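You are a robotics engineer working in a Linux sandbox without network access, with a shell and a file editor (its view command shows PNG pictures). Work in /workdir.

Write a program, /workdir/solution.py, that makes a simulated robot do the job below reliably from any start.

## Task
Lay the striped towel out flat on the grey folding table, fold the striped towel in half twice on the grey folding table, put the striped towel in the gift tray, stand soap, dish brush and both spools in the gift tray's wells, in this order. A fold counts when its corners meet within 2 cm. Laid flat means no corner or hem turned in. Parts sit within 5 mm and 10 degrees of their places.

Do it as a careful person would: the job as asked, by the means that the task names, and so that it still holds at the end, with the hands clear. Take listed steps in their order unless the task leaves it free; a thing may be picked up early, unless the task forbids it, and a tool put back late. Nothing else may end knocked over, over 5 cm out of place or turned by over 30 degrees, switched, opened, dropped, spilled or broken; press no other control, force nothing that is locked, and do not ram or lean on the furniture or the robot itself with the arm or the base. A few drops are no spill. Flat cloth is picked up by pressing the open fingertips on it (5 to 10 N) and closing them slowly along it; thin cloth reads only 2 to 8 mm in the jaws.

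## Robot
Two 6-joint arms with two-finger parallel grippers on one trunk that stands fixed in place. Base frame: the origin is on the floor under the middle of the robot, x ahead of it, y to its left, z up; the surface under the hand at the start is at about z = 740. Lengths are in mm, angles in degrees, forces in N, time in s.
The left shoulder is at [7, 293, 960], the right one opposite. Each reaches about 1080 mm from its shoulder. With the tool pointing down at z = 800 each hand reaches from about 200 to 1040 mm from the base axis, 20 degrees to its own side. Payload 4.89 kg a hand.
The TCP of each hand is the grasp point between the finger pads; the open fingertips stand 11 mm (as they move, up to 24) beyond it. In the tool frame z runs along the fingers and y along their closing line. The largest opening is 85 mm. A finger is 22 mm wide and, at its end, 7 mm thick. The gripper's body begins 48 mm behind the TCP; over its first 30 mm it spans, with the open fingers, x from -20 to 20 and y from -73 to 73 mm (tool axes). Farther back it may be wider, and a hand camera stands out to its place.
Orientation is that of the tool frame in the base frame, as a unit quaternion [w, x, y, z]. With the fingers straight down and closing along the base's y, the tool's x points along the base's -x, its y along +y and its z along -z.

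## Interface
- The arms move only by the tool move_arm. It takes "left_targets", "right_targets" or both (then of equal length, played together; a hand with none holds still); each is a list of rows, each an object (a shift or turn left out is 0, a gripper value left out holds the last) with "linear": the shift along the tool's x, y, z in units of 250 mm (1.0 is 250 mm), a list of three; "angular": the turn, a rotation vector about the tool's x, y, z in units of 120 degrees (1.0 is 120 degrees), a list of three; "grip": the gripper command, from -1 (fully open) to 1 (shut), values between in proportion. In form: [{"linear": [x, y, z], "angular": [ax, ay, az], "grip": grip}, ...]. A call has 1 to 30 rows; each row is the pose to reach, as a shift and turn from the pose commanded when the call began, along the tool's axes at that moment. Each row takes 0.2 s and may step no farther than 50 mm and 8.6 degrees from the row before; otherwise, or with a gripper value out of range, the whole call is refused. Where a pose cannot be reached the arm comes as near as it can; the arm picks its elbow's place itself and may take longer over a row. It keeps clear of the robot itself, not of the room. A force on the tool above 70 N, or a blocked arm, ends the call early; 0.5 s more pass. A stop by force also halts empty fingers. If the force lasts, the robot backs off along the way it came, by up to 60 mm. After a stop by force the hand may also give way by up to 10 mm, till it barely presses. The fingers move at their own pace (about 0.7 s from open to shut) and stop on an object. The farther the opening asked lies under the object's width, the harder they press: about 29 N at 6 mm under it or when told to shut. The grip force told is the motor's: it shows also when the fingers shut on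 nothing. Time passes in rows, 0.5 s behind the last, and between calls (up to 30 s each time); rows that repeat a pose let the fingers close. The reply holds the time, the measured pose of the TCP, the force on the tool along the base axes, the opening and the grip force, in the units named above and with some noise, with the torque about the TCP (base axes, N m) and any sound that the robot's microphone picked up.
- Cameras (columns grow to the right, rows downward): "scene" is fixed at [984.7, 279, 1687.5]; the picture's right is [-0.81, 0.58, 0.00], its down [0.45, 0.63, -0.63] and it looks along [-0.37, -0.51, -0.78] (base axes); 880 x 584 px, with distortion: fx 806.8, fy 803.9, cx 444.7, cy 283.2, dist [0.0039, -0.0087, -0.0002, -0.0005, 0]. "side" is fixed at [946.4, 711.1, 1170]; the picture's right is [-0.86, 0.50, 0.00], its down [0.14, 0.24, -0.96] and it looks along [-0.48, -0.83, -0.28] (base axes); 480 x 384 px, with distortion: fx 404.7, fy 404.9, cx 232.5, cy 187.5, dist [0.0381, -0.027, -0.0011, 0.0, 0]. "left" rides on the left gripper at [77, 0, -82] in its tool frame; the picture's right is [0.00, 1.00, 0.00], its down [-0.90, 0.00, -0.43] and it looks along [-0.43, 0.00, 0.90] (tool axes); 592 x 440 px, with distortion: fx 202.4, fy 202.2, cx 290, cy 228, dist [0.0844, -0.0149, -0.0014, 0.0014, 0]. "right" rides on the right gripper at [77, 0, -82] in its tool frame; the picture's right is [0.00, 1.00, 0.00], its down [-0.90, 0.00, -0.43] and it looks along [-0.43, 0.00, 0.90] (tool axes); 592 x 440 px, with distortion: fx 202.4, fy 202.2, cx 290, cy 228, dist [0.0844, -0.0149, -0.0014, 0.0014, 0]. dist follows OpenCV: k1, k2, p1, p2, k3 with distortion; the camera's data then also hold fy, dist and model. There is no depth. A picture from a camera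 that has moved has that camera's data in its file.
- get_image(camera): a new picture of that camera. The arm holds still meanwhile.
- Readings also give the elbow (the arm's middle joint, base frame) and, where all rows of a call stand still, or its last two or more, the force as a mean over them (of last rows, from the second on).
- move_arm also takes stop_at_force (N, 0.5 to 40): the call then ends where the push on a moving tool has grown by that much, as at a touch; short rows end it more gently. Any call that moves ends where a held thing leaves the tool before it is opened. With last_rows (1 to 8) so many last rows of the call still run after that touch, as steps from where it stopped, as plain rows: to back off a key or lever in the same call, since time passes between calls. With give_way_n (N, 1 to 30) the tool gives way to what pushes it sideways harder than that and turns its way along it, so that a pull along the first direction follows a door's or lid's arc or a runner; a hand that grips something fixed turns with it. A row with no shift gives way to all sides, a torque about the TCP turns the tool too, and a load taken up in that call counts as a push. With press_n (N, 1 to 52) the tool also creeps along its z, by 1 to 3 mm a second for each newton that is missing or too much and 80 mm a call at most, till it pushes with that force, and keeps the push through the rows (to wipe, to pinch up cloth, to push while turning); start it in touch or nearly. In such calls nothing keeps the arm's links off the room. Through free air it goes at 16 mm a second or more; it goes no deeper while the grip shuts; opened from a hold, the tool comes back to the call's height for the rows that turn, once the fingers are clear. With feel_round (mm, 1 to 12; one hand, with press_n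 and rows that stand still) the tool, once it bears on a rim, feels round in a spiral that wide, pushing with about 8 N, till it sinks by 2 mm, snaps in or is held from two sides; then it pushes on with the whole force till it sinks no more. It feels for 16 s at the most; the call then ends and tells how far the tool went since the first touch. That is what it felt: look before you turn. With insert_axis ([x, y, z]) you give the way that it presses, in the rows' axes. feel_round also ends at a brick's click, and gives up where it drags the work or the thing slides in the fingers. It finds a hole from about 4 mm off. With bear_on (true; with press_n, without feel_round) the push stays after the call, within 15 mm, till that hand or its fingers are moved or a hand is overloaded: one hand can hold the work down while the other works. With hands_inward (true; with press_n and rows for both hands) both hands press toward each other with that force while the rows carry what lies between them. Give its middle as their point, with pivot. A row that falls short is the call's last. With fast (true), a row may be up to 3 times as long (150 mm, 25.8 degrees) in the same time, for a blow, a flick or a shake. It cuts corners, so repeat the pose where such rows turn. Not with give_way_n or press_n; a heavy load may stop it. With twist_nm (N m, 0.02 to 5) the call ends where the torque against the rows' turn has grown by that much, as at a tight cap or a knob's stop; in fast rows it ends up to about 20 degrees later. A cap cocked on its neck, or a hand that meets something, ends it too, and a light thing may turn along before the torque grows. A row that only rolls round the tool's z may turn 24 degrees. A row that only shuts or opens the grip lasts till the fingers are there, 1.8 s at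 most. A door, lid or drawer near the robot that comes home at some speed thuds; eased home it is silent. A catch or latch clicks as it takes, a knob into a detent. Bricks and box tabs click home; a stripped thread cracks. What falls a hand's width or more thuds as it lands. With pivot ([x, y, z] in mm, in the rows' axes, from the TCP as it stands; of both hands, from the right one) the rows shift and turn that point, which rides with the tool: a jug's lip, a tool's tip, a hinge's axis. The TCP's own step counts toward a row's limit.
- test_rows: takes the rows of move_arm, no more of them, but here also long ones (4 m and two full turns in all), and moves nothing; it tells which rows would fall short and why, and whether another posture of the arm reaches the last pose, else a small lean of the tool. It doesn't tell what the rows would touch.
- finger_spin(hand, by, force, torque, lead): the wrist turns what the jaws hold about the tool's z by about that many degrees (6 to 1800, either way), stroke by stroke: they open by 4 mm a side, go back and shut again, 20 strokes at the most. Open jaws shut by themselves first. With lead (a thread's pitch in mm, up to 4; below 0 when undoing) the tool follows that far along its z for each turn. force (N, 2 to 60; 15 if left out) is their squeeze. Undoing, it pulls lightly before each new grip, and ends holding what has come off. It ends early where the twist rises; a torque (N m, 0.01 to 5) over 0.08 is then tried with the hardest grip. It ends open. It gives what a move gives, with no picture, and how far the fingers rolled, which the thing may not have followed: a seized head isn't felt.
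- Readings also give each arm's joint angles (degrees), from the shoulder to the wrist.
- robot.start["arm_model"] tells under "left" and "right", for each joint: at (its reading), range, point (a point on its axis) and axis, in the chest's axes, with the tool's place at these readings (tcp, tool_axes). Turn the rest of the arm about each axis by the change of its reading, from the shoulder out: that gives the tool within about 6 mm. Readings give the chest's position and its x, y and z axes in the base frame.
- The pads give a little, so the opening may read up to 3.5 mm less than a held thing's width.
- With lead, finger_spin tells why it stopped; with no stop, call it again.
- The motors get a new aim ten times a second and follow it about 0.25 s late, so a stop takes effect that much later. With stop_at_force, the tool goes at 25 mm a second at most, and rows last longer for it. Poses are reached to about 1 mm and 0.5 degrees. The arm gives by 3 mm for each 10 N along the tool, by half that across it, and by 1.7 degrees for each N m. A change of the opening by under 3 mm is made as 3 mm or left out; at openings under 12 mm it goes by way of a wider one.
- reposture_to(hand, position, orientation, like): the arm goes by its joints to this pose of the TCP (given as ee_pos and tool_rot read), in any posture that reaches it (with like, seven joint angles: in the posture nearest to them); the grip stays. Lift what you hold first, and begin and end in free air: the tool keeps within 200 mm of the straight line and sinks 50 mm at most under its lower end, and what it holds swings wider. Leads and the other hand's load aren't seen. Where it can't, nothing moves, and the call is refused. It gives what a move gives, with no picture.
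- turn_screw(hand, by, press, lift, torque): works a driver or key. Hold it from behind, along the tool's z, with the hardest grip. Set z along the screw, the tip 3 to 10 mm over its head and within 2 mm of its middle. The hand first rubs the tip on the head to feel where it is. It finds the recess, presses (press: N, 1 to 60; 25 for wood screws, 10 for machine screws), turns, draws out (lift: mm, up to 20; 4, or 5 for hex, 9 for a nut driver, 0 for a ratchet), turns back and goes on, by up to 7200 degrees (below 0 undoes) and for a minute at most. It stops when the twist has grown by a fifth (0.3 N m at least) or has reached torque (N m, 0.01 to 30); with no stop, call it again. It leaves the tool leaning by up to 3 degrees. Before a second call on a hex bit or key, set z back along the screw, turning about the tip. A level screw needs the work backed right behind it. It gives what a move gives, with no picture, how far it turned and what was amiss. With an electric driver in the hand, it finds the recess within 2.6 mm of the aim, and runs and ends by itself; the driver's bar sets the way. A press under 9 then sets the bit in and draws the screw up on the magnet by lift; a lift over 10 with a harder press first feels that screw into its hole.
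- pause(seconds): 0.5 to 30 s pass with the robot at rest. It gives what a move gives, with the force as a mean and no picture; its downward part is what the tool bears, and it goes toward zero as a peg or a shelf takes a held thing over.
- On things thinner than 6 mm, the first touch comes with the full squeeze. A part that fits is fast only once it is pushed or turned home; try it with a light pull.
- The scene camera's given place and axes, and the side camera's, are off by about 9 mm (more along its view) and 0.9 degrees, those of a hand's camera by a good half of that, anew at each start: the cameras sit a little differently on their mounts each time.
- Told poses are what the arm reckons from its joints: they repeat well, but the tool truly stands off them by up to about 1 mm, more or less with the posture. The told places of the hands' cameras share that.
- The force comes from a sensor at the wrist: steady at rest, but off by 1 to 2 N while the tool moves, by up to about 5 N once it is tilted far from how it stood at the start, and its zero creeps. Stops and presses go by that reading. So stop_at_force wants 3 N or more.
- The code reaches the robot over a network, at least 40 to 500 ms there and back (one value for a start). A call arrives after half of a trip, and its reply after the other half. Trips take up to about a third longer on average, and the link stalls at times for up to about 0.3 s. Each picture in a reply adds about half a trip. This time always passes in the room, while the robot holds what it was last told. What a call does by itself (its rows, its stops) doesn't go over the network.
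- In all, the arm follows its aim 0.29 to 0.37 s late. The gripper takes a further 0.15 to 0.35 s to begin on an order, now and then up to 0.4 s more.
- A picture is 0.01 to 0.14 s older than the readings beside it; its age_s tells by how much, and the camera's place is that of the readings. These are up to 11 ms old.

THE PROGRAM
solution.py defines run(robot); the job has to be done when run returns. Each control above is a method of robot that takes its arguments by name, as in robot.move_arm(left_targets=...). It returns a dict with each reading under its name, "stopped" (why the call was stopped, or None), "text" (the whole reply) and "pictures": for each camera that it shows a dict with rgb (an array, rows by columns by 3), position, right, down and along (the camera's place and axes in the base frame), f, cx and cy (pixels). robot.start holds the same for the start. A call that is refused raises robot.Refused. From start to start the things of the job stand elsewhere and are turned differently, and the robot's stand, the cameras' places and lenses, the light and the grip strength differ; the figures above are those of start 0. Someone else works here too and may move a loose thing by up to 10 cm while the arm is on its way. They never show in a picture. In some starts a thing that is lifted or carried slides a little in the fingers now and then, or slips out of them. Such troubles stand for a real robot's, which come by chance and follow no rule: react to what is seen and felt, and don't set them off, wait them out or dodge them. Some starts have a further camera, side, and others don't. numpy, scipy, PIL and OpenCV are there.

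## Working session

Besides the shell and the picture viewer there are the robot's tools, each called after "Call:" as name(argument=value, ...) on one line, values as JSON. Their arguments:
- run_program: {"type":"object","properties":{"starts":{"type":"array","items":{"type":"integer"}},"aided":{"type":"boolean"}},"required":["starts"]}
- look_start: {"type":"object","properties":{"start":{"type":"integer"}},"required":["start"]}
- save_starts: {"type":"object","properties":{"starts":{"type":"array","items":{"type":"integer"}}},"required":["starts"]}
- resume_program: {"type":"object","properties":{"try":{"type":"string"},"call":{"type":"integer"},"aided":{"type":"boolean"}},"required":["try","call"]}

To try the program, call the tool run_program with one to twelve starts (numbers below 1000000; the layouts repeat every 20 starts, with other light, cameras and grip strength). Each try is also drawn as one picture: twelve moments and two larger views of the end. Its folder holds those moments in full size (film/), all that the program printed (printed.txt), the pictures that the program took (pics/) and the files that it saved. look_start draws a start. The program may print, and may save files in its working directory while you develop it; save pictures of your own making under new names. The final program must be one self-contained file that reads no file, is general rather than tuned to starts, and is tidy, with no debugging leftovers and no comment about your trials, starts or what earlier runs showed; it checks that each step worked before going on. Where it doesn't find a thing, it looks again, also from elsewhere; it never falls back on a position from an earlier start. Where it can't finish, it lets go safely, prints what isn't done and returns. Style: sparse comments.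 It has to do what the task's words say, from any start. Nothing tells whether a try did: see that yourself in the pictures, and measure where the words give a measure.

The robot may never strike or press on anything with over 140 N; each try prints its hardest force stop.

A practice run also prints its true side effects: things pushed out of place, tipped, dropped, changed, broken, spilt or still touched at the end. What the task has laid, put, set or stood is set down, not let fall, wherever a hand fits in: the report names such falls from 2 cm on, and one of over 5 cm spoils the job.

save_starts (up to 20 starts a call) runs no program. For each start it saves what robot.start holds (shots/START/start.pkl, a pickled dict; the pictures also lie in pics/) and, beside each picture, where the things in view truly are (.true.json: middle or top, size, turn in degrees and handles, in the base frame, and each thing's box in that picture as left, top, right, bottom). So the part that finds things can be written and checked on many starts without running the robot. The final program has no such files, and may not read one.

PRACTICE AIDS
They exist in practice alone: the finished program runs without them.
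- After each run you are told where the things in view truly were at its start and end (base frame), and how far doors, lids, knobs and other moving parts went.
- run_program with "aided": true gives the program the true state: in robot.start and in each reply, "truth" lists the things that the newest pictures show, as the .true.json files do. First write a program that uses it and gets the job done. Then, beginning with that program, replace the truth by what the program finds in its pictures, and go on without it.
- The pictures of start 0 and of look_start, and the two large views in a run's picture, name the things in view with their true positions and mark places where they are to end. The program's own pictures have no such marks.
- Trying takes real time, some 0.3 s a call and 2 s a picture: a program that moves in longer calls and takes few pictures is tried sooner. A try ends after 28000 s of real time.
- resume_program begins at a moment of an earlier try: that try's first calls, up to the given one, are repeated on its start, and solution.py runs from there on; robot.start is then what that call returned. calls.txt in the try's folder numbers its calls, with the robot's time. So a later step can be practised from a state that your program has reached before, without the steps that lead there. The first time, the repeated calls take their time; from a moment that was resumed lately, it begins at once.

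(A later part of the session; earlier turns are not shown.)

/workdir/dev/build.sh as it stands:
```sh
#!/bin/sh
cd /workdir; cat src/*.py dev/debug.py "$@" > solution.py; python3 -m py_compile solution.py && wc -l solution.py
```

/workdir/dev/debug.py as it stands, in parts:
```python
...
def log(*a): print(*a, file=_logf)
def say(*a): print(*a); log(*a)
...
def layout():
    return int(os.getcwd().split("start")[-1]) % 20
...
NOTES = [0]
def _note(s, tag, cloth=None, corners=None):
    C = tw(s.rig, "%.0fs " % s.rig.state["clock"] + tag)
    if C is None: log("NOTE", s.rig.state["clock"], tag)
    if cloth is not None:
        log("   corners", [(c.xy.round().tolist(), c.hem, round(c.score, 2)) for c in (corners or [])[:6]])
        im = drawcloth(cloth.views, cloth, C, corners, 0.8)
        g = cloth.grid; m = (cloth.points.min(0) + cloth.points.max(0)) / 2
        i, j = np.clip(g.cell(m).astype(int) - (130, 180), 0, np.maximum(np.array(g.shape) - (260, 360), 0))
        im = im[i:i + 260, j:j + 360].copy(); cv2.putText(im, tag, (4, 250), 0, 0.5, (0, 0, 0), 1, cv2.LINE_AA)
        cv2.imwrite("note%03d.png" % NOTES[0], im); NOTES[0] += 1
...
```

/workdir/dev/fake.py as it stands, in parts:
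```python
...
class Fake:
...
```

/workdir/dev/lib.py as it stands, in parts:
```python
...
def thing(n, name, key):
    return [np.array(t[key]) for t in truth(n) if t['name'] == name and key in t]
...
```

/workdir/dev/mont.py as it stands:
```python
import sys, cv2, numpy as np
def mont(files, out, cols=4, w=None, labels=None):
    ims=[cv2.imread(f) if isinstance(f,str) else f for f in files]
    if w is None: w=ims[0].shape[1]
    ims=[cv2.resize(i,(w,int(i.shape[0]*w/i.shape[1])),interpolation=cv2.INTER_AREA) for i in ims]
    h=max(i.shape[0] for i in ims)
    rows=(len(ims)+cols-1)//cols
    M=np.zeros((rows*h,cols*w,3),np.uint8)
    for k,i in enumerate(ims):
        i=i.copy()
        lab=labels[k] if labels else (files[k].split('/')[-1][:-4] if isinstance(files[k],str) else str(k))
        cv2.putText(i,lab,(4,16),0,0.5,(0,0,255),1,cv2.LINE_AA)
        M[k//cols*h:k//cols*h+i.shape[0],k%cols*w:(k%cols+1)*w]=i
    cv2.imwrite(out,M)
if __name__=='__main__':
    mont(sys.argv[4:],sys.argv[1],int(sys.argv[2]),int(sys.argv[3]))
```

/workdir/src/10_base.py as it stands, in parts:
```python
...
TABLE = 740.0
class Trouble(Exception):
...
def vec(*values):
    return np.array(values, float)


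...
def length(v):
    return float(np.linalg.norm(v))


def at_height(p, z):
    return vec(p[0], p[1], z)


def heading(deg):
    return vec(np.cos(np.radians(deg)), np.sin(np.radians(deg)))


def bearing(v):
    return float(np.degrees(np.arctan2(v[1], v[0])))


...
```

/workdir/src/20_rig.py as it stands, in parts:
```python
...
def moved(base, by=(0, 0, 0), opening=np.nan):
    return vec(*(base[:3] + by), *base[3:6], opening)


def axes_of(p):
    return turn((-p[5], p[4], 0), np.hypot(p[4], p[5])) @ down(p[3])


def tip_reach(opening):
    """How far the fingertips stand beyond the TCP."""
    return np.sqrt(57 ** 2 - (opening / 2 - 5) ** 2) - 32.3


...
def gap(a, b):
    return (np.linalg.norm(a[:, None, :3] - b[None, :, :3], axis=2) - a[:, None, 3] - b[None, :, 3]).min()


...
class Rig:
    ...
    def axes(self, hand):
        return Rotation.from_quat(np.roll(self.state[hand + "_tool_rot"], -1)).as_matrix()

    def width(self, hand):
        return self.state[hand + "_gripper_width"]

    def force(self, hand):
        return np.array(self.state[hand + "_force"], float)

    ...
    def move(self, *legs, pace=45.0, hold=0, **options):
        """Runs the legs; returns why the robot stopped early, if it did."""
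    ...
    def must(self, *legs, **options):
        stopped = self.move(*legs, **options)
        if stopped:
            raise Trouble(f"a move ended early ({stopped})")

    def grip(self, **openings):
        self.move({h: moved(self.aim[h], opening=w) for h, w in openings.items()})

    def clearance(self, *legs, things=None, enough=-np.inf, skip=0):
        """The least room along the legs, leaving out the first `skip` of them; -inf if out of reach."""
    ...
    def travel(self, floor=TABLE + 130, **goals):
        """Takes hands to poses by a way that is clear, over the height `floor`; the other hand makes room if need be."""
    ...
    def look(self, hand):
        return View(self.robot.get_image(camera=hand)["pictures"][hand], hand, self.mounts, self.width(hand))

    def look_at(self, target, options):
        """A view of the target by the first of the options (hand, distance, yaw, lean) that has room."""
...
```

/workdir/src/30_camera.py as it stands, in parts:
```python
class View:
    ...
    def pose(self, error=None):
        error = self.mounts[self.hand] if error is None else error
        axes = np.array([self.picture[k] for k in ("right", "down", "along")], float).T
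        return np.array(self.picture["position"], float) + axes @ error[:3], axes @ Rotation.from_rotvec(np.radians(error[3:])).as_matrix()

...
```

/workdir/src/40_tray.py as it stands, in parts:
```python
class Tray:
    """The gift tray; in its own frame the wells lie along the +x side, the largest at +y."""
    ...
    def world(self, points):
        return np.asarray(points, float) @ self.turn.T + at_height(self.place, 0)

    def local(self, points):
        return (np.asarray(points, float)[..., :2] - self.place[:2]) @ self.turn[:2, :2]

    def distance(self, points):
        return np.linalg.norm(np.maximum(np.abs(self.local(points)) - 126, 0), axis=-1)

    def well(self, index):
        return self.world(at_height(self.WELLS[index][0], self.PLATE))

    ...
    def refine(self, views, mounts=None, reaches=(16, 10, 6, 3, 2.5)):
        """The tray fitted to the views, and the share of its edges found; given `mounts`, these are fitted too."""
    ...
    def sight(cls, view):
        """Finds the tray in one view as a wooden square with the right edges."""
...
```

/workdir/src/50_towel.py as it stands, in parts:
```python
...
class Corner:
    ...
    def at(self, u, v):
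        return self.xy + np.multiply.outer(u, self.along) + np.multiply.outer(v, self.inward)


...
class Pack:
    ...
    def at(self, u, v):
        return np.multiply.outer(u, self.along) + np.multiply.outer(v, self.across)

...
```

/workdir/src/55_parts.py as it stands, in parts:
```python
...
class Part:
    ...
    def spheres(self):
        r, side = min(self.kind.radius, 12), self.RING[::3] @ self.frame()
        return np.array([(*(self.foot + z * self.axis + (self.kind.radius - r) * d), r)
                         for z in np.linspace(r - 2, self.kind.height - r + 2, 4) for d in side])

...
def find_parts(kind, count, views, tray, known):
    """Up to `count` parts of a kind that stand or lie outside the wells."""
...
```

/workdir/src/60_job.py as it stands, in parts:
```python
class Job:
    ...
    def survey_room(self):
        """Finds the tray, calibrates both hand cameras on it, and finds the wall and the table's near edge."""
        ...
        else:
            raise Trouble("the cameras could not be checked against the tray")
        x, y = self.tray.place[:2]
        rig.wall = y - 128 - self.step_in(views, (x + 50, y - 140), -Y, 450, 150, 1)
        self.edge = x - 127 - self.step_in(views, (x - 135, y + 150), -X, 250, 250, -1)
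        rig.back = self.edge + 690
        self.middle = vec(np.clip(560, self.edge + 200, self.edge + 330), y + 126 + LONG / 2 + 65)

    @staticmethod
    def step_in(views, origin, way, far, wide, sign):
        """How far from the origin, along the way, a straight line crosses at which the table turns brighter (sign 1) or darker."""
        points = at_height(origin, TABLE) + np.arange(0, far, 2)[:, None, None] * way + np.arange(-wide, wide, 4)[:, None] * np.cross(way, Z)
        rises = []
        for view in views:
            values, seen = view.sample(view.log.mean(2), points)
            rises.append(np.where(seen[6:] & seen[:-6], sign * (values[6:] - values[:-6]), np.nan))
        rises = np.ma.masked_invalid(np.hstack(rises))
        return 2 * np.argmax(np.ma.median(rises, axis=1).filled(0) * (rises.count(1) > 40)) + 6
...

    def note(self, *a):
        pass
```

```bash
cd /workdir; cat > src/70_wells.py <<'EOF'
def grip_pose(kind, foot, yaw, lean, opening=np.nan):
    """The hand's pose on a part that stands at `foot`; the wrist leans toward its camera, so the pads stay upright."""
    hand = pose(foot + (kind.grip + 8 + 0.16 * abs(lean)) * Z, yaw, lean * heading(yaw + 180), opening)
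    return moved(hand, (8 - tip_reach(2 * kind.radius)) * axes_of(hand)[:, 2], opening)


class Wells:
    """Stands the parts in the tray's wells with the right hand."""

    def __init__(self, job):
        self.job, self.rig = job, job.rig

    def survey(self, round):
        """Gives the part in each well, or None, and the loose parts."""
        rig, job, views = self.rig, self.job, []
        places = [(-110, -180), (30, -30), (170, -190), (310, -50)] if round % 2 == 0 else [(330, -200), (190, -20), (50, -190), (-130, -60)]
        for xy in places[::1 if rig.at("right")[0] < job.tray.place[0] + 50 else -1]:
            options = [("right", 330 - 40 * (round % 2), -25 * (round % 3), lean) for lean in ((0, 0), (0, 12), (-15, 12), (-28, 20))]
            views.append(rig.look_at(job.tray.world(at_height(xy, TABLE)), options))
        views = [v for v in views if v]
        job.find_tray(views)
        seated = [self.seated(i, views) for i in range(4)]
        loose = []
        for kind in dict.fromkeys(KINDS):
            missing = sum(k is kind and not p for k, p in zip(KINDS, seated))
            loose += find_parts(kind, missing, views, job.tray, [p for p in seated if p] + loose)
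        return seated, loose

    def seated(self, index, views):
        kind = KINDS[index]
        place = at_height(self.job.tray.well(index), Tray.FLOOR + kind.height / 2)
        part = Part(kind, place).fit(views, (X, Y, Z), (2, 1.5, 1))
        self.job.note("well %d %s %.2f" % (index, part.middle - place, part.score))
        return part if index in self.filled else None

    def obstacles(self, others):
        """Spheres round the other parts, and round the tray with the towel in it."""
        xy = np.mgrid[-112:113:16, -112:113:16].reshape(2, -1).T
        top = np.where((np.abs(xy - Tray.BAY[0]) < Tray.BAY[1] - 12).all(1), TABLE + 36, Tray.RIM - 3 * (xy[:, 0] > 50))
        return np.vstack([p.spheres() for p in others] or [np.zeros((1, 4))]), np.c_[self.job.tray.world(np.c_[xy, top - 13]), np.full(len(xy), 13)]

    def grasps(self, part):
        """Ways to take a part, the best first: the pose on it, and the yaw and lean that the hand has with the part upright."""
        kind, wide = part.kind, 2 * part.kind.radius + 16
        if part.upright:
            ways = sorted(product(range(-180, 91, 30), (0, 10, 20, 30, 40, -15, -30)), key=lambda w: abs(w[0] + 90) / 6 + abs(w[1]) + 15 * (w[1] < 0))
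            return [(grip_pose(kind, part.foot, yaw, lean, wide), yaw, lean) for yaw, lean in ways]
        ways = []
        for lean, end, spin in product((40, 50, 30), (1, -1)[:1 + (kind is SPOOL)], (0, -360, 360)):
            yaw = bearing(end * part.axis) + spin
            hand = pose(part.middle + end * (kind.grip + 8 + 0.16 * lean - kind.height / 2) * part.axis, yaw, (90 - lean) * heading(yaw))
            if abs(yaw + 45) < 200:
                ways.append((moved(hand, (8 - tip_reach(2 * kind.radius)) * axes_of(hand)[:, 2], wide), yaw, lean))
        return ways

    def route(self, part, well, yaw, lean, before, parts, tray):
        """The poses from over the part's place to over the well, as low as there is room."""
        rig, kind, frame = self.rig, part.kind, self.job.tray
        ends = [end for end in (-90, -60, -120, -30, -150, 0, 90)
                if rig.clearance({"right": grip_pose(kind, at_height(well, Tray.FLOOR), end, lean, 2 * kind.radius + 10)}, things=parts, skip=1) > 10]
        beside, corner = vec(185, frame.local(well)[1]), vec(170, -175)
        for height, vias, end in product((34, 48, 82), ([], [beside], [corner, beside], [(-170, -170), corner, beside]), ends[:2]):
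            feet = [at_height(p, max(TABLE + height, part.foot[2] + 8)) for p in (part.middle, *(frame.world((*v, 0)) for v in vias), well)]
            passed = np.vstack([np.linspace(a, b, 2 + int(length(b - a) / 15)) for a, b in zip(feet, feet[1:])])
            body = Part(kind, kind.height / 2 * Z).spheres()
            if gap((body + np.pad(passed, ((0, 0), (0, 1)))[:, None]).reshape(-1, 4), np.vstack([parts, tray])) > 3:
                poses = [grip_pose(kind, foot, a, lean) for foot, a in zip(feet, np.linspace(yaw, end, len(feet)))]
                if rig.clearance(*before, *({"right": p} for p in poses), things=parts, skip=1, enough=6) > 6:
                    return poses

    def plan(self, part, well, others):
        """The poses over the part and on it, the way to the well and the hand's lean."""
        parts, tray = self.obstacles(others)
        things = np.vstack([parts, tray]) if self.job.tray.distance(part.middle) else parts
        for need in (12, 5):
            for grasp, yaw, lean in self.grasps(part):
                above = moved(grasp, -75 * axes_of(grasp)[:, 2], grasp[6])
                if self.rig.clearance({"right": grasp}, {"right": above}, things=things, skip=1, enough=need) > need:
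                    rise = [] if part.upright else [moved(grasp, 45 * Z)]
                    poses = self.route(part, well, yaw, lean, [{"right": p} for p in (grasp, *rise)], parts, tray)
                    if poses:
                        return above, grasp, rise + poses, lean

    def carry(self, part, index, others):
        """Takes a part to its well; says whether it went down to the well's floor."""
        rig, job, kind = self.rig, self.job, part.kind
        for attempt in range(3):
            plan = self.plan(part, job.tray.well(index), others)
            if not plan:
                return False
            above, grasp, route, lean = plan
            rig.travel(TABLE + 115, right=above)
            view = rig.look("right")
            seen = part.fit([view])
            job.note("close %s %.2f y%d l%d" % (seen.middle - part.middle, seen.score, grasp[3], lean), part=seen)
            if seen.score < 0.6:
                return False
            shift, part = seen.middle - part.middle, seen
            if length(shift) < 5:
                break
        above, grasp, route[0] = (moved(p, shift, p[6]) for p in (above, grasp, route[0]))
        rig.must({"right": above}, {"right": moved(above, (grasp - above)[:3] * 0.15)})
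        if rig.move({"right": grasp}, pace=10, stop_at_force=6):
            rig.move({"right": above})
            return False
        rig.grip(right=2 * kind.radius - 12)
        job.note("gripped %.1f" % rig.width("right"), part=part)
        done = abs(rig.width("right") - 2 * kind.radius + 2) < 4 and self.deliver(kind, index, route, lean)
        self.release(kind)
        return done

    def deliver(self, kind, index, route, lean):
        rig, job = self.rig, self.job
        if rig.move({"right": route[0]}, pace=12):
            return False
        rig.look("right")
        if rig.move(*({"right": p} for p in route[1:]), pace=20, hold=1):
            return False
        tray, fit = job.tray.refine([rig.look("right")], reaches=(6, 4, 2.5, 2))
        job.note("hover %s %.2f" % (tray.place - job.tray.place, fit), kind=kind, foot=rig.at("right") - grip_pose(kind, 0 * Z, route[-1][3], lean)[:3])
        if fit > 0.35 and length(tray.place - job.tray.place) < 8:
            job.tray = tray
        seat = grip_pose(kind, at_height(job.tray.well(index), Tray.FLOOR), route[-1][3], lean)
        seat[:2] += job.test_error()
        rig.must({"right": moved(seat, (Tray.PLATE + 9 - Tray.FLOOR) * Z)}, pace=10, hold=1)
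        rig.move({"right": moved(seat, -3 * Z)}, pace=3, stop_at_force=4)
        job.note("down %s" % (rig.at("right") - seat[:3]))
        if rig.at("right")[2] > seat[2] + 4:
            rig.move({"right": moved(rig.aim["right"])}, hold=2, press_n=8, feel_round=5, insert_axis=(-rig.axes("right")[2]).tolist())
            job.note("felt %s %s" % (rig.at("right") - seat[:3], rig.state["text"].split("chest axes")[1][60:400]))
        return rig.at("right")[2] < seat[2] + 4

    def release(self, kind):
        """Lowers a part that is still held until it stands, then opens and lifts the hand."""
        rig = self.rig
        if rig.width("right") > 2 * kind.radius - 7 and rig.force("right")[2] < 2:
            rig.move({"right": moved(rig.aim["right"], (TABLE + 28 - rig.aim["right"][2]) * Z)}, pace=4, stop_at_force=4)
        rig.grip(right=2 * kind.radius + 10)
        rig.move({"right": moved(rig.aim["right"], 25 * Z)}, {"right": moved(rig.aim["right"], 80 * Z)}, pace=15)

    def fill(self):
        self.filled = set()
        for round in range(16):
            seated, loose = self.survey(round)
            self.job.note("survey %s" % [(p.kind.name, p.middle.round().tolist(), round_(p.score)) for p in loose])
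            if all(seated):
                return
            index = next(i for i in (0, 1, 3, 2) if not seated[i])
            for part in sorted((p for p in loose if p.kind is KINDS[index]), key=lambda p: -p.middle[0])[round % 2:][:1] or [p for p in loose if p.kind is KINDS[index]]:
                if self.carry(part, index, [p for p in seated + loose if p and p is not part]):
                    self.filled.add(index)
        raise Trouble("not all parts stand in their wells")
EOF
python3 - <<'EOF'
s=open('/workdir/src/60_job.py').read()
s=s.replace('''    @staticmethod
    def step_in(''','''    def find_tray(self, views):
        """Follows the tray, which may have been pushed."""
        tray, fit = self.tray.refine(views, reaches=(8, 5, 3, 2.5))
        self.note("tray %s %.2f" % (tray.place - self.tray.place, fit))
        if fit < 0.45:
            tray, fit = max((Tray.sight(v)[0].refine(views) for v in views), key=lambda f: f[1])
        if fit > 0.45:
            self.tray = tray

    @staticmethod
    def step_in(''')
s=s.replace("def note(self, *a):","def note(self, *a, **k):")
open('/workdir/src/60_job.py','w').write(s)
s=open('/workdir/dev/debug.py').read()
s=s.replace('''def _note(s, tag, cloth=None, corners=None):
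''','''NAMES = {'soap': 'round soap', 'dish brush': 'dish brush', 'spool': 'yarn spool'}
def round_(x): return round(float(x), 2)
def _note(s, tag, cloth=None, corners=None, part=None, kind=None, foot=None):
    if getattr(s, "parts_mode", False):
        if foot is not None: part = Part(kind, foot + kind.height / 2 * Z)
        extra = ""
        if part is not None:
            T = [o for o in s.rig.state.get("truth") or [] if o["name"] == NAMES[part.kind.name]]
            if T: o = min(T, key=lambda o: length(o["centre"] - part.middle)); extra = "true-est %s tilt %s" % (o["centre"] - part.middle, o.get("tilt"))
        return log("NOTE %.0f" % s.rig.state["clock"], tag, extra)
''')
s+='''Job.test_error = lambda s: 0
'''
open('/workdir/dev/debug.py','w').write(s)
EOF
cat > dev/e13.py <<'EOF'
def run(robot):
    job = Job(robot); rig = job.rig; job.parts_mode = True
    rng = np.random.default_rng(layout()); n = [0]
    def err():
        n[0] += 1
        e = 3 * heading(rng.uniform(0, 360)) if (n[0] + layout()) % 4 == 0 else np.zeros(2)
        log("NOTE inject", e); return e
    job.test_error = err
    try:
        job.survey_room()
        rig.travel(left=rig.HOME["left"])
        w = Wells(job); sv = w.survey
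        def survey(r):
            if r > 6: raise Trouble("enough")
            return sv(r)
        w.survey = survey
        w.fill()
    except Trouble as e: say(e)
EOF
sh dev/build.sh dev/e13.py
cat > dev/t17.py <<'EOF'
exec(open('/workdir/dev/lib.py').read())
exec(open('/workdir/dev/fake.py').read())
N={'round soap':SOAP,'dish brush':BRUSH,'yarn spool':SPOOL}
for n in range(20):
    r=Fake(n); job=Job(r); rig=job.rig; t=thing(n,'grey folding table','top')[0]
    job.tray=Tray(*thing(n,'gift tray','centre')[0][:2],0); rig.wall=t[1]-693; job.edge=t[0]-347; rig.back=job.edge+690
    rig.travel(left=rig.HOME['left'],right=pose((job.tray.place[0]+200,job.tray.place[1]-50,990),opening=85))
    P=[Part(N[k],c) for k in N for c in thing(n,k,'centre')]; w=Wells(job); out=[]
    for i,k in zip((0,1,3,2),(0,1,2,3)):
        t0=time.time(); pl=w.plan(P[k],job.tray.well(i),[p for p in P if p is not P[k]])
        out.append('y%d l%d e%d h%d n%d %.1fs'%(pl[1][3],pl[3],pl[2][-1][3],pl[2][0][2]-pl[1][2],len(pl[2]),time.time()-t0) if pl else 'NONE')
        P[k]=Part(P[k].kind,at_height(job.tray.well(i),745+P[k].kind.height/2))
    print(n,' | '.join(out))
EOF
python3 dev/t17.py
```

```text
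1426 solution.py
0 y-90 l10 e-90 h33 n4 0.1s | y-90 l10 e-90 h34 n2 0.1s | y-90 l20 e-90 h33 n2 0.1s | y-90 l0 e-90 h33 n2 0.0s
1 y-90 l0 e-90 h33 n2 0.0s | y-90 l20 e-90 h34 n2 0.1s | y-90 l30 e-60 h33 n5 0.2s | y-90 l20 e-90 h33 n4 0.1s
2 y-90 l30 e-90 h33 n2 0.1s | y-90 l30 e-90 h34 n2 0.1s | y-90 l10 e-90 h33 n2 0.1s | y-90 l0 e-90 h33 n2 0.1s
3 y-90 l20 e-90 h33 n2 0.1s | y-90 l20 e-90 h34 n3 0.1s | y-90 l20 e-90 h33 n2 0.1s | y-90 l20 e-90 h33 n3 0.1s
4 y-90 l10 e-90 h33 n2 0.1s | y-90 l20 e-90 h34 n2 0.1s | y-90 l10 e-90 h33 n2 0.1s | y-90 l20 e-90 h33 n4 0.1s
5 y-90 l10 e-90 h33 n2 0.1s | y-90 l10 e-90 h34 n3 0.1s | y-90 l30 e-60 h33 n2 0.1s | y-90 l10 e-90 h33 n3 0.1s
6 y-90 l30 e-90 h33 n2 0.1s | y-90 l20 e-90 h34 n3 0.1s | y-90 l20 e-90 h33 n2 0.1s | y-90 l0 e-90 h47 n2 0.2s
7 y-90 l30 e-90 h33 n2 0.1s | y-90 l20 e-90 h34 n3 0.1s | y-90 l0 e-90 h33 n2 0.0s | y-90 l0 e-90 h33 n2 0.0s
8 y-90 l20 e-90 h33 n2 0.1s | y-90 l20 e-90 h34 n2 0.1s | y-90 l20 e-90 h33 n2 0.1s | y-90 l0 e-90 h47 n2 0.2s
9 y-90 l20 e-90 h33 n2 0.1s | y-90 l20 e-90 h34 n2 0.1s | y-90 l10 e-90 h33 n2 0.1s | y-90 l20 e-90 h33 n4 0.2s
10 y-90 l10 e-90 h33 n2 0.1s | y-90 l10 e-90 h34 n3 0.1s | y-90 l0 e-90 h33 n3 0.1s | y-90 l10 e-90 h33 n3 0.1s
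11 y-90 l20 e-90 h33 n2 0.1s | y-90 l30 e-90 h34 n3 0.2s | y-90 l0 e-90 h47 n2 0.1s | y-90 l10 e-90 h33 n4 0.1s
12 y-90 l10 e-90 h33 n2 0.1s | y-90 l0 e-90 h48 n2 0.2s | y-90 l20 e-90 h33 n2 0.1s | y-90 l20 e-90 h33 n2 0.1s
13 y-90 l0 e-90 h33 n2 0.1s | y-90 l10 e-90 h34 n2 0.1s | y-90 l20 e-90 h33 n2 0.1s | y-90 l10 e-90 h33 n3 0.1s
14 y-90 l20 e-90 h33 n2 0.1s | y-90 l0 e-90 h34 n2 0.0s | y-90 l10 e-90 h33 n2 0.1s | y-90 l20 e-90 h33 n4 0.1s
15 y-90 l30 e-90 h47 n2 0.3s | y-90 l0 e-90 h34 n2 0.0s | y-90 l10 e-90 h33 n2 0.1s | y-90 l0 e-90 h33 n2 0.0s
16 y-90 l20 e-90 h33 n4 0.1s | y-90 l0 e-90 h48 n2 0.2s | y-90 l0 e-90 h33 n2 0.0s | y-90 l20 e-90 h33 n3 0.1s
17 y-90 l20 e-90 h33 n2 0.1s | y-90 l0 e-90 h48 n2 0.1s | y-90 l30 e-60 h33 n4 0.2s | y-90 l10 e-90 h33 n4 0.1s
18 y-90 l30 e-90 h33 n3 0.2s | y-90 l10 e-90 h34 n4 0.1s | y-90 l0 e-90 h47 n2 0.2s | y-90 l20 e-90 h33 n3 0.1s
19 y-90 l0 e-90 h33 n2 0.0s | y-90 l20 e-90 h82 n2 0.3s | y-90 l0 e-90 h33 n2 0.0s | y-90 l10 e-90 h33 n3 0.1s
```

Call:
run_program(starts=[21,22,23,26,27,29,30,32,36,37,38,39], aided=true)

```text
start 21: the program ran to its end; ended at 173 s after 113 calls; force stops 0; side effects: none; picture: runs/042_start21/film.png
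truly, at the start (base frame, mm): striped towel middle [583.0, 37.0, 765.0], its own corners [[544.0, 165.0, 741.0], [637.0, 73.0, 741.0], [491.0, -15.0, 760.0], [664.0, 56.0, 741.0]], 21% lying open; grey folding table top [738.0, 103.0, 740.0], turned -90.0 degrees; gift tray top [558.0, -262.0, 745.0], turned -90.0 degrees; round soap middle [782.0, -385.0, 757.0], turned -3.0 degrees; dish brush middle [697.0, -489.0, 771.0], turned 167.0 degrees; yarn spool middle [509.0, -518.0, 765.0], turned 41.0 degrees; yarn spool middle [568.0, -480.0, 765.0], turned 11.0 degrees; gift tray middle [592.0, -262.0, 752.0], turned -90.0 degrees
truly, at the end (base frame, mm): striped towel middle [583.0, 37.0, 765.0], its own corners [[544.0, 165.0, 741.0], [637.0, 73.0, 741.0], [491.0, -15.0, 760.0], [664.0, 56.0, 741.0]], 21% lying open; grey folding table top [738.0, 103.0, 740.0], turned -90.0 degrees; gift tray top [558.0, -262.0, 745.0], turned -90.0 degrees; round soap middle [679.0, -174.0, 762.0], turned -3.0 degrees; dish brush middle [680.0, -244.0, 776.0], turned 167.0 degrees; yarn spool middle [680.0, -308.0, 770.0], turned 41.0 degrees; yarn spool middle [679.0, -359.0, 770.0], turned 12.0 degrees; gift tray middle [592.0, -262.0, 752.0], turned -90.0 degrees

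start 22: the program ran to its end; ended at 187 s after 102 calls; force stops 0; side effects: none; picture: runs/042_start22/film.png
truly, at the start (base frame, mm): striped towel middle [537.0, 15.0, 762.0], its own corners [[460.0, 127.0, 741.0], [566.0, 61.0, 741.0], [478.0, -38.0, 756.0], [626.0, 54.0, 742.0]], 22% lying open; grey folding table top [688.0, 53.0, 740.0], turned -90.0 degrees; gift tray top [508.0, -312.0, 745.0], turned -90.0 degrees; round soap middle [749.0, -568.0, 757.0], turned 105.0 degrees; dish brush middle [601.0, -586.0, 771.0], turned -84.0 degrees; yarn spool middle [527.0, -500.0, 765.0], turned -33.0 degrees; yarn spool middle [893.0, -324.0, 765.0], turned -30.0 degrees; gift tray middle [542.0, -312.0, 752.0], turned -90.0 degrees
truly, at the end (base frame, mm): striped towel middle [537.0, 15.0, 762.0], its own corners [[460.0, 127.0, 741.0], [566.0, 61.0, 741.0], [478.0, -38.0, 756.0], [626.0, 54.0, 742.0]], 22% lying open; grey folding table top [688.0, 53.0, 740.0], turned -90.0 degrees; gift tray top [508.0, -312.0, 745.0], turned -90.0 degrees; round soap middle [630.0, -225.0, 762.0], turned 105.0 degrees; dish brush middle [633.0, -299.0, 783.0], turned -82.0 degrees; yarn spool middle [527.0, -500.0, 765.0], turned -33.0 degrees; yarn spool middle [893.0, -324.0, 765.0], turned -30.0 degrees; gift tray middle [542.0, -312.0, 752.0], turned -90.0 degrees
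enough

start 23: the program ran to its end; ended at 192 s after 112 calls; force stops 0; side effects: none; picture: runs/042_start23/film.png
truly, at the start (base frame, mm): striped towel middle [665.0, 1.0, 764.0], its own corners [[622.0, 120.0, 741.0], [712.0, 42.0, 741.0], [582.0, -105.0, 763.0], [713.0, 42.0, 743.0]], 25% lying open; grey folding table top [788.0, 103.0, 740.0], turned -90.0 degrees; gift tray top [608.0, -262.0, 745.0], turned -90.0 degrees; round soap middle [809.0, -458.0, 757.0], turned 72.0 degrees; dish brush middle [586.0, -489.0, 771.0], turned -163.0 degrees; yarn spool middle [506.0, -483.0, 765.0], turned -162.0 degrees; yarn spool middle [728.0, -487.0, 765.0], turned -148.0 degrees; gift tray middle [642.0, -262.0, 752.0], turned -90.0 degrees
truly, at the end (base frame, mm): striped towel middle [665.0, 1.0, 764.0], its own corners [[622.0, 120.0, 741.0], [712.0, 42.0, 741.0], [583.0, -106.0, 764.0], [713.0, 42.0, 743.0]], 25% lying open; grey folding table top [788.0, 103.0, 740.0], turned -90.0 degrees; gift tray top [606.0, -259.0, 745.0], turned -91.0 degrees; round soap middle [728.0, -172.0, 762.0], turned 72.0 degrees; dish brush middle [730.0, -244.0, 776.0], turned -163.0 degrees; yarn spool middle [728.0, -306.0, 770.0], turned -165.0 degrees; yarn spool middle [728.0, -356.0, 770.0], turned -147.0 degrees; gift tray middle [640.0, -259.0, 752.0], turned -91.0 degrees

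start 26: the program ran to its end; ended at 191 s after 112 calls; force stops 0; side effects: none; picture: runs/042_start26/film.png
truly, at the start (base frame, mm): striped towel middle [473.0, 77.0, 766.0], its own corners [[435.0, 194.0, 741.0], [527.0, 121.0, 741.0], [378.0, -21.0, 753.0], [488.0, 140.0, 786.0]], 21% lying open; grey folding table top [688.0, 103.0, 740.0], turned -90.0 degrees; gift tray top [508.0, -262.0, 745.0], turned -90.0 degrees; round soap middle [685.0, -525.0, 757.0], turned 175.0 degrees; dish brush middle [557.0, -495.0, 771.0], turned 165.0 degrees; yarn spool middle [424.0, -516.0, 765.0], turned 87.0 degrees; yarn spool middle [372.0, -435.0, 765.0], turned -117.0 degrees; gift tray middle [542.0, -262.0, 752.0], turned -90.0 degrees
truly, at the end (base frame, mm): striped towel middle [473.0, 77.0, 766.0], its own corners [[435.0, 194.0, 741.0], [527.0, 121.0, 741.0], [378.0, -21.0, 753.0], [488.0, 140.0, 786.0]], 21% lying open; grey folding table top [688.0, 103.0, 740.0], turned -90.0 degrees; gift tray top [507.0, -262.0, 745.0], turned -90.0 degrees; round soap middle [630.0, -177.0, 762.0], turned 174.0 degrees; dish brush middle [628.0, -247.0, 776.0], turned 165.0 degrees; yarn spool middle [630.0, -359.0, 770.0], turned 86.0 degrees; yarn spool middle [631.0, -306.0, 770.0], turned -117.0 degrees; gift tray middle [541.0, -262.0, 752.0], turned -90.0 degrees; folded baby jumper middle [524.0, 655.0, 802.0], turned -90.0 degrees

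start 27: the program ran to its end; ended at 238 s after 113 calls; force stops 0; side effects: none; picture: runs/042_start27/film.png
truly, at the start (base frame, mm): striped towel middle [447.0, 17.0, 761.0], its own corners [[352.0, 93.0, 741.0], [469.0, 75.0, 741.0], [401.0, -38.0, 755.0], [473.0, 103.0, 742.0]], 24% lying open; grey folding table top [638.0, 53.0, 740.0], turned -90.0 degrees; gift tray top [458.0, -312.0, 745.0], turned -90.0 degrees; round soap middle [598.0, -587.0, 757.0], turned -42.0 degrees; dish brush middle [496.0, -564.0, 771.0], turned 122.0 degrees; yarn spool middle [387.0, -500.0, 765.0], turned -5.0 degrees; yarn spool middle [768.0, -408.0, 765.0], turned 103.0 degrees; gift tray middle [492.0, -312.0, 752.0], turned -90.0 degrees
truly, at the end (base frame, mm): striped towel middle [447.0, 17.0, 761.0], its own corners [[352.0, 93.0, 741.0], [469.0, 75.0, 741.0], [401.0, -38.0, 755.0], [473.0, 103.0, 742.0]], 24% lying open; grey folding table top [638.0, 53.0, 740.0], turned -90.0 degrees; gift tray top [455.0, -310.0, 745.0], turned -90.0 degrees; round soap middle [580.0, -222.0, 762.0], turned -42.0 degrees; dish brush middle [577.0, -294.0, 776.0], turned 121.0 degrees; yarn spool middle [577.0, -354.0, 770.0], turned -10.0 degrees; yarn spool middle [576.0, -406.0, 770.0], turned 103.0 degrees; folded baby jumper middle [473.0, 605.0, 802.0], turned -90.0 degrees; folded baby jumper middle [474.0, 601.0, 777.0], turned -89.0 degrees; gift tray middle [489.0, -310.0, 752.0], turned -90.0 degrees; folded baby jumper middle [478.0, 605.0, 752.0], turned -91.0 degrees

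start 29: the program ran to its end; ended at 163 s after 115 calls; force stops 0; side effects: none; picture: runs/042_start29/film.png
truly, at the start (base frame, mm): striped towel middle [579.0, -20.0, 762.0], its own corners [[502.0, 84.0, 741.0], [603.0, 45.0, 741.0], [506.0, -117.0, 747.0], [662.0, 24.0, 741.0]], 23% lying open; grey folding table top [738.0, 103.0, 740.0], turned -90.0 degrees; gift tray top [558.0, -262.0, 745.0], turned -90.0 degrees; round soap middle [860.0, -472.0, 757.0], turned 157.0 degrees; dish brush middle [774.0, -472.0, 771.0], turned 66.0 degrees; yarn spool middle [621.0, -457.0, 765.0], turned -164.0 degrees; yarn spool middle [426.0, -507.0, 765.0], turned -87.0 degrees; gift tray middle [592.0, -262.0, 752.0], turned -90.0 degrees
truly, at the end (base frame, mm): striped towel middle [579.0, -20.0, 762.0], its own corners [[502.0, 84.0, 741.0], [603.0, 45.0, 741.0], [506.0, -117.0, 747.0], [662.0, 24.0, 741.0]], 23% lying open; grey folding table top [738.0, 103.0, 740.0], turned -90.0 degrees; gift tray top [558.0, -262.0, 745.0], turned -90.0 degrees; round soap middle [680.0, -176.0, 762.0], turned 157.0 degrees; dish brush middle [680.0, -246.0, 776.0], turned 66.0 degrees; yarn spool middle [680.0, -359.0, 770.0], turned -165.0 degrees; yarn spool middle [680.0, -306.0, 770.0], turned -87.0 degrees; gift tray middle [592.0, -262.0, 752.0], turned -90.0 degrees

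start 30: the program ran to its end; ended at 171 s after 115 calls; force stops 0; side effects: none; picture: runs/042_start30/film.png
truly, at the start (base frame, mm): striped towel middle [679.0, 23.0, 763.0], its own corners [[588.0, 102.0, 741.0], [705.0, 80.0, 741.0], [634.0, -40.0, 750.0], [679.0, 106.0, 749.0]], 24% lying open; grey folding table top [788.0, 103.0, 740.0], turned -90.0 degrees; gift tray top [608.0, -262.0, 745.0], turned -90.0 degrees; round soap middle [721.0, -454.0, 757.0], turned -1.0 degrees; dish brush middle [634.0, -450.0, 771.0], turned 141.0 degrees; yarn spool middle [476.0, -424.0, 765.0], turned 78.0 degrees; yarn spool middle [817.0, -415.0, 765.0], turned 93.0 degrees; gift tray middle [642.0, -262.0, 752.0], turned -90.0 degrees
truly, at the end (base frame, mm): striped towel middle [679.0, 23.0, 763.0], its own corners [[588.0, 102.0, 741.0], [705.0, 80.0, 741.0], [634.0, -40.0, 750.0], [679.0, 106.0, 749.0]], 24% lying open; grey folding table top [788.0, 103.0, 740.0], turned -90.0 degrees; gift tray top [608.0, -262.0, 745.0], turned -90.0 degrees; round soap middle [732.0, -177.0, 762.0], turned -1.0 degrees; dish brush middle [732.0, -246.0, 776.0], turned 140.0 degrees; yarn spool middle [732.0, -307.0, 770.0], turned 78.0 degrees; yarn spool middle [732.0, -359.0, 770.0], turned 93.0 degrees; gift tray middle [642.0, -262.0, 752.0], turned -90.0 degrees; folded baby jumper middle [623.0, 655.0, 802.0], turned -90.0 degrees; folded baby jumper middle [628.0, 655.0, 752.0], turned -91.0 degrees

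start 32: the program ran to its end; ended at 179 s after 113 calls; force stops 0; side effects: none; picture: runs/042_start32/film.png
truly, at the start (base frame, mm): striped towel middle [501.0, -56.0, 761.0], its own corners [[408.0, 29.0, 741.0], [539.0, 2.0, 741.0], [439.0, -143.0, 742.0], [522.0, 18.0, 744.0]], 22% lying open; grey folding table top [738.0, 53.0, 740.0], turned -90.0 degrees; gift tray top [558.0, -312.0, 745.0], turned -90.0 degrees; round soap middle [745.0, -512.0, 757.0], turned -103.0 degrees; dish brush middle [447.0, -489.0, 771.0], turned 93.0 degrees; yarn spool middle [525.0, -550.0, 765.0], turned -8.0 degrees; yarn spool middle [859.0, -541.0, 765.0], turned -146.0 degrees; gift tray middle [592.0, -312.0, 752.0], turned -90.0 degrees
truly, at the end (base frame, mm): striped towel middle [501.0, -56.0, 761.0], its own corners [[408.0, 29.0, 741.0], [539.0, 2.0, 741.0], [439.0, -143.0, 742.0], [522.0, 18.0, 744.0]], 22% lying open; grey folding table top [738.0, 53.0, 740.0], turned -90.0 degrees; gift tray top [558.0, -312.0, 745.0], turned -90.0 degrees; round soap middle [680.0, -226.0, 762.0], turned -103.0 degrees; dish brush middle [681.0, -295.0, 776.0], turned 93.0 degrees; yarn spool middle [680.0, -354.0, 770.0], turned -9.0 degrees; yarn spool middle [680.0, -410.0, 770.0], turned -146.0 degrees; gift tray middle [592.0, -312.0, 752.0], turned -90.0 degrees

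start 36: the program ran to its end; ended at 178 s after 116 calls; force stops 0; side effects: none; picture: runs/042_start36/film.png
truly, at the start (base frame, mm): striped towel middle [380.0, 97.0, 761.0], its own corners [[328.0, 194.0, 742.0], [419.0, 141.0, 741.0], [303.0, -19.0, 763.0], [408.0, 165.0, 758.0]], 24% lying open; grey folding table top [588.0, 103.0, 740.0], turned -90.0 degrees; gift tray top [408.0, -262.0, 745.0], turned -90.0 degrees; round soap middle [726.0, -487.0, 757.0], turned -135.0 degrees; dish brush middle [344.0, -446.0, 771.0], turned 128.0 degrees; yarn spool middle [679.0, -409.0, 765.0], turned -119.0 degrees; yarn spool middle [516.0, -478.0, 765.0], turned -159.0 degrees; gift tray middle [442.0, -262.0, 752.0], turned -90.0 degrees
truly, at the end (base frame, mm): striped towel middle [380.0, 97.0, 761.0], its own corners [[328.0, 194.0, 742.0], [419.0, 141.0, 741.0], [303.0, -19.0, 763.0], [408.0, 165.0, 758.0]], 24% lying open; grey folding table top [588.0, 103.0, 740.0], turned -90.0 degrees; gift tray top [408.0, -262.0, 745.0], turned -90.0 degrees; round soap middle [530.0, -175.0, 762.0], turned -135.0 degrees; dish brush middle [531.0, -246.0, 776.0], turned 128.0 degrees; yarn spool middle [529.0, -359.0, 770.0], turned -119.0 degrees; yarn spool middle [529.0, -307.0, 770.0], turned -159.0 degrees; gift tray middle [442.0, -262.0, 752.0], turned -90.0 degrees; folded baby jumper middle [424.0, 651.0, 777.0], turned -89.0 degrees; folded baby jumper middle [428.0, 655.0, 752.0], turned -91.0 degrees

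start 37: the program ran to its end; ended at 226 s after 135 calls; force stops 0; side effects: none; picture: runs/042_start37/film.png
truly, at the start (base frame, mm): striped towel middle [540.0, 113.0, 763.0], its own corners [[469.0, 184.0, 741.0], [582.0, 148.0, 741.0], [451.0, 70.0, 743.0], [585.0, 175.0, 741.0]], 22% lying open; grey folding table top [688.0, 103.0, 740.0], turned -90.0 degrees; gift tray top [508.0, -262.0, 745.0], turned -90.0 degrees; round soap middle [803.0, -474.0, 757.0], turned 96.0 degrees; dish brush middle [398.0, -433.0, 771.0], turned -113.0 degrees; yarn spool middle [434.0, -534.0, 765.0], turned -162.0 degrees; yarn spool middle [574.0, -428.0, 765.0], turned -30.0 degrees; gift tray middle [542.0, -262.0, 752.0], turned -90.0 degrees
truly, at the end (base frame, mm): striped towel middle [540.0, 113.0, 763.0], its own corners [[469.0, 184.0, 741.0], [582.0, 148.0, 741.0], [451.0, 70.0, 743.0], [585.0, 175.0, 741.0]], 22% lying open; grey folding table top [688.0, 103.0, 740.0], turned -90.0 degrees; gift tray top [508.0, -262.0, 745.0], turned -90.0 degrees; round soap middle [631.0, -177.0, 762.0], turned 96.0 degrees; dish brush middle [631.0, -246.0, 776.0], turned -110.0 degrees; yarn spool middle [629.0, -308.0, 770.0], turned -162.0 degrees; yarn spool middle [631.0, -359.0, 770.0], turned -30.0 degrees; gift tray middle [542.0, -262.0, 752.0], turned -90.0 degrees; folded baby jumper middle [524.0, 651.0, 777.0], turned -89.0 degrees

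start 38: the program ran to its end; ended at 171 s after 115 calls; force stops 0; side effects: none; picture: runs/042_start38/film.png
truly, at the start (base frame, mm): striped towel middle [563.0, 39.0, 761.0], its own corners [[527.0, 159.0, 741.0], [626.0, 87.0, 741.0], [493.0, 8.0, 746.0], [642.0, 60.0, 745.0]], 23% lying open; grey folding table top [738.0, 53.0, 740.0], turned -90.0 degrees; gift tray top [558.0, -312.0, 745.0], turned -90.0 degrees; round soap middle [610.0, -581.0, 757.0], turned 8.0 degrees; dish brush middle [551.0, -494.0, 771.0], turned -170.0 degrees; yarn spool middle [421.0, -390.0, 765.0], turned -70.0 degrees; yarn spool middle [763.0, -531.0, 765.0], turned 59.0 degrees; gift tray middle [592.0, -312.0, 752.0], turned -90.0 degrees
truly, at the end (base frame, mm): striped towel middle [563.0, 39.0, 761.0], its own corners [[527.0, 159.0, 741.0], [626.0, 87.0, 741.0], [493.0, 8.0, 746.0], [642.0, 60.0, 745.0]], 23% lying open; grey folding table top [738.0, 53.0, 740.0], turned -90.0 degrees; gift tray top [557.0, -312.0, 745.0], turned -90.0 degrees; round soap middle [678.0, -225.0, 762.0], turned 9.0 degrees; dish brush middle [678.0, -295.0, 776.0], turned -170.0 degrees; yarn spool middle [679.0, -357.0, 770.0], turned -70.0 degrees; yarn spool middle [680.0, -410.0, 770.0], turned 58.0 degrees; gift tray middle [591.0, -312.0, 752.0], turned -90.0 degrees

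start 39: the program ran to its end; ended at 238 s after 128 calls; force stops 0; side effects: none; picture: runs/042_start39/film.png
truly, at the start (base frame, mm): striped towel middle [452.0, 37.0, 768.0], its own corners [[454.0, 162.0, 741.0], [524.0, 59.0, 741.0], [373.0, 9.0, 742.0], [501.0, 83.0, 768.0]], 19% lying open; grey folding table top [638.0, 53.0, 740.0], turned -90.0 degrees; gift tray top [458.0, -312.0, 745.0], turned -90.0 degrees; round soap middle [720.0, -322.0, 757.0], turned 5.0 degrees; dish brush middle [431.0, -585.0, 771.0], turned -59.0 degrees; yarn spool middle [496.0, -473.0, 765.0], turned -112.0 degrees; yarn spool middle [581.0, -494.0, 765.0], turned 9.0 degrees; gift tray middle [492.0, -312.0, 752.0], turned -90.0 degrees
truly, at the end (base frame, mm): striped towel middle [452.0, 37.0, 768.0], its own corners [[454.0, 162.0, 741.0], [524.0, 59.0, 741.0], [373.0, 9.0, 742.0], [501.0, 83.0, 768.0]], 19% lying open; grey folding table top [638.0, 53.0, 740.0], turned -90.0 degrees; gift tray top [457.0, -312.0, 745.0], turned -90.0 degrees; round soap middle [579.0, -223.0, 762.0], turned 6.0 degrees; dish brush middle [579.0, -295.0, 776.0], turned -60.0 degrees; yarn spool middle [580.0, -407.0, 770.0], turned -112.0 degrees; yarn spool middle [579.0, -356.0, 770.0], turned 10.0 degrees; folded baby jumper middle [473.0, 605.0, 802.0], turned -90.0 degrees; folded baby jumper middle [474.0, 601.0, 777.0], turned -89.0 degrees; gift tray middle [491.0, -311.0, 752.0], turned -90.0 degrees
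```

```bash
ls /workdir/runs | tail -12 | tr '\n' ' '
```

```text
042_start21 042_start22 042_start23 042_start26 042_start27 042_start29 042_start30 042_start32 042_start36 042_start37 042_start38 042_start39 
```

```bash
cd /workdir; f(){ sed 's/  */ /g; s/NOTE //; s/\[ /[/g'; }; grep -h "NOTE" runs/042_start22/log.txt | f | grep -v "^[0-9]* well [023]" | cut -c1-330 | head -40; echo; for d in runs/042_*; do echo ${d#runs/042_start}: $(grep -h "NOTE" $d/log.txt | f | grep "hover\|down\|felt\|inject" | grep -v "inject \[0" | sed 's/^[0-9]* //; s/hover \[[^]]*\] \([0-9.]*\) true-est/| \1/; s/tilt/t/; s/down \[[^ ]* [^ ]* \([^]]*\)\]/d\1/; s/felt \(\[[^]]*\]\).*/F\1/'); done
```

```text
44 tray [0.1 -0.1 0.1] 0.97 
44 well 1 [-2.9 -1.2 4.2] -0.06 
44 survey [('soap', [749.0, -568.0, 757.0], 0.91), ('dish brush', [601.0, -586.0, 772.0], 0.95), ('spool', [526.0, -500.0, 765.0], 0.94), ('spool', [893.0, -325.0, 765.0], 0.97)] 
49 close [-0.7 -0.3 0. ] 0.96 y-90 l30 true-est [0.7 0.5 0. ] tilt 0
56 gripped 52.9 true-est [-0.3 0.5 0. ] tilt 0
63 hover [-0.6 0. 0. ] 0.69 true-est [-0.1 0.2 -0.3] tilt 1
inject [0. 0.]
68 down [-0.2 0.5 0.2] 
84 tray [0.7 0.1 -0.1] 0.95 
84 well 1 [-1.6 0.1 1.3] -0.16 
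84 survey [('dish brush', [601.0, -586.0, 772.0], 0.95), ('spool', [527.0, -500.0, 765.0], 0.94), ('spool', [893.0, -325.0, 765.0], 0.94)] 
88 close [-0.9 -1. 0. ] 0.94 y-90 l30 true-est [0.9 0.8 -0.5] tilt 0
95 gripped 43.5 true-est [-0.1 1.8 0.5] tilt 0
101 hover [-0.6 0. 0.2] 0.43 true-est [0.2 0.9 0.4] tilt 0
inject [-0.2 3. ]
105 down [0.7 0. 14.4] 
115 felt [2.6 -2.3 8.4] d in row 3 (right hand): it sank and bears again, or is held from two sides; the commanded pose is now the measured one 
128 tray [0.6 -0.2 -0.1] 0.88 
128 well 1 [3.2 -4.7 -9.4] 0.24 
128 survey [('spool', [527.0, -501.0, 765.0], 0.95), ('spool', [893.0, -324.0, 765.0], 0.95)] 
144 tray [0.1 0.1 0. ] 0.88 
144 well 1 [-2.9 -6.2 -3.4] 0.40 
144 survey [('spool', [893.0, -325.0, 765.0], 0.92), ('spool', [527.0, -501.0, 765.0], 0.97)] 
158 tray [-0.1 0. -0.1] 0.91 
158 well 1 [1. -6. -8.4] 0.31 
158 survey [('spool', [526.0, -500.0, 765.0], 0.95), ('spool', [893.0, -324.0, 765.0], 0.95)] 
172 tray [0. 0.1 -0. ] 0.87 
172 well 1 [-1.7 -6.5 0.3] 0.38 
172 survey [('spool', [527.0, -500.0, 765.0], 0.94), ('spool', [894.0, -325.0, 765.0], 0.8)] 
186 tray [-0.2 0. 0. ] 0.91 
186 well 1 [-0.5 -4.9 -2.7] 0.37 
186 survey [('spool', [526.0, -500.0, 765.0], 0.94), ('spool', [893.0, -325.0, 765.0], 0.97)] 

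21: | 0.64 [0.7 1.5 0.2] t 0 d-0.2 | 0.42 [0.2 0.2 0.1] t 0 d-0.3 | 0.85 [-0.1 -1.8 -0.3] t 0 inject [-3. -0.2] d15. F[2.3 1.1 0. ] | 0.59 [0.2 -2. 0.4] t 1 d-0.
22: | 0.69 [-0.1 0.2 -0.3] t 1 d0.2 | 0.43 [0.2 0.9 0.4] t 0 inject [-0.2 3. ] d14.4 F[2.6 -2.3 8.4]
23: | 0.65 [0. 1.2 -0.2] t 0 inject [2.6 1.5] d12.4 F[-5.7 2.4 -0.4] | 0.34 [0.2 1.8 -0. ] t 0 d-0.6 | 0.73 [0.3 0.3 -0.1] t 1 d0.3 | 0.58 [-0.2 -1.7 0.3] t 0 d-0.4
26: | 0.49 [0.5 -0.5 0.5] t 0 d-0.1 | 0.57 [0.7 0.9 -0.4] t 1 inject [-2.9 -0.7] d15.5 F[1.4 -1.6 0.4] | 0.76 [0.3 -1.1 0.1] t 0 d0.4 | 0.61 [0.3 0.1 -0.4] t 0 d0.1
27: | 0.67 [-0.5 2.2 -0.3] t 0 inject [-2.1 -2.1] d13.3 F[1.9 5.8 -0.1] | 0.42 [-0.1 3. -0.5] t 1 d0.3 | 0.86 [-0.4 1.2 -0.2] t 1 d0.1 | 0.54 [0.6 1. 0.2] t 0 d0.1
29: | 0.57 [0.1 1. -0.1] t 0 d-0. | 0.48 [-0.5 0.5 -0. ] t 0 d0. | 0.81 [0. -0.8 -0.5] t 0 inject [2.1 -2.2] d16.1 F[-1.9 3.2 0.8] | 0.64 [-0.3 -0.2 0.3] t 0 d-0.3
30: | 0.54 [-0.5 0.8 0.5] t 0 d0.2 | 0.55 [-0.5 -0.2 -0. ] t 0 inject [2.9 -0.8] d14.9 F[-2. 0.6 -0.3] | 0.85 [0.1 -1.5 0.3] t 0 d0.3 | 0.57 [-0.5 -0.4 0.1] t 1 d0.1
32: | 0.60 [-1.5 0.5 0.7] t 0 d-0.5 | 0.49 [-1. 1. -0.4] t 0 d0.6 | 0.78 [-0.9 -0.8 1. ] t 1 d-1. | 0.59 [-0.6 -0.4 -0.1] t 1 inject [-0. 3.] d0.2
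36: | 0.59 [0.3 0.1 -1. ] t 0 d1.3 | 0.41 [-0.5 0.4 0.1] t 1 d-0.4 | 0.79 [-0.1 -0.9 -0.1] t 0 d0.2 | 0.60 [0.2 -0.3 0.7] t 1 inject [-2.7 -1.2] d14.4 F[2.1 1.5 -0.4]
37: | 0.75 [-0.2 0.3 0.1] t 1 d-0.1 | 0.38 [-0.1 1.2 0.9] t 0 d-0.7 | 0.80 [-0.4 0.6 0.7] t 0 inject [1.7 -2.5] d14.3 F[-1.1 2.7 -0.7] | 0.46 [0.1 -1. 0.4] t 0 d-0.4
38: | 0.73 [0. 0.2 -0.6] t 0 d0.4 | 0.42 [-0.1 0.5 -0.2] t 0 inject [-2.4 1.8] d15.2 F[0.8 -1.8 0.4] | 0.76 [-0.1 -2.2 -0.4] t 0 d0.1 | 0.61 [0. -0.5 -0.6] t 0 d0.5
39: | 0.59 [0.6 0. 0.3] t 1 inject [-2.6 1.4] d13.1 F[0.9 0.4 0.2] | 0.72 [-0.1 -0.1 -0.1] t 1 d0.4 | 0.79 [0.9 -1.5 -0.7] t 0 d0.3 | 0.62 [0.2 -2.1 0.1] t 0 d0.2
```

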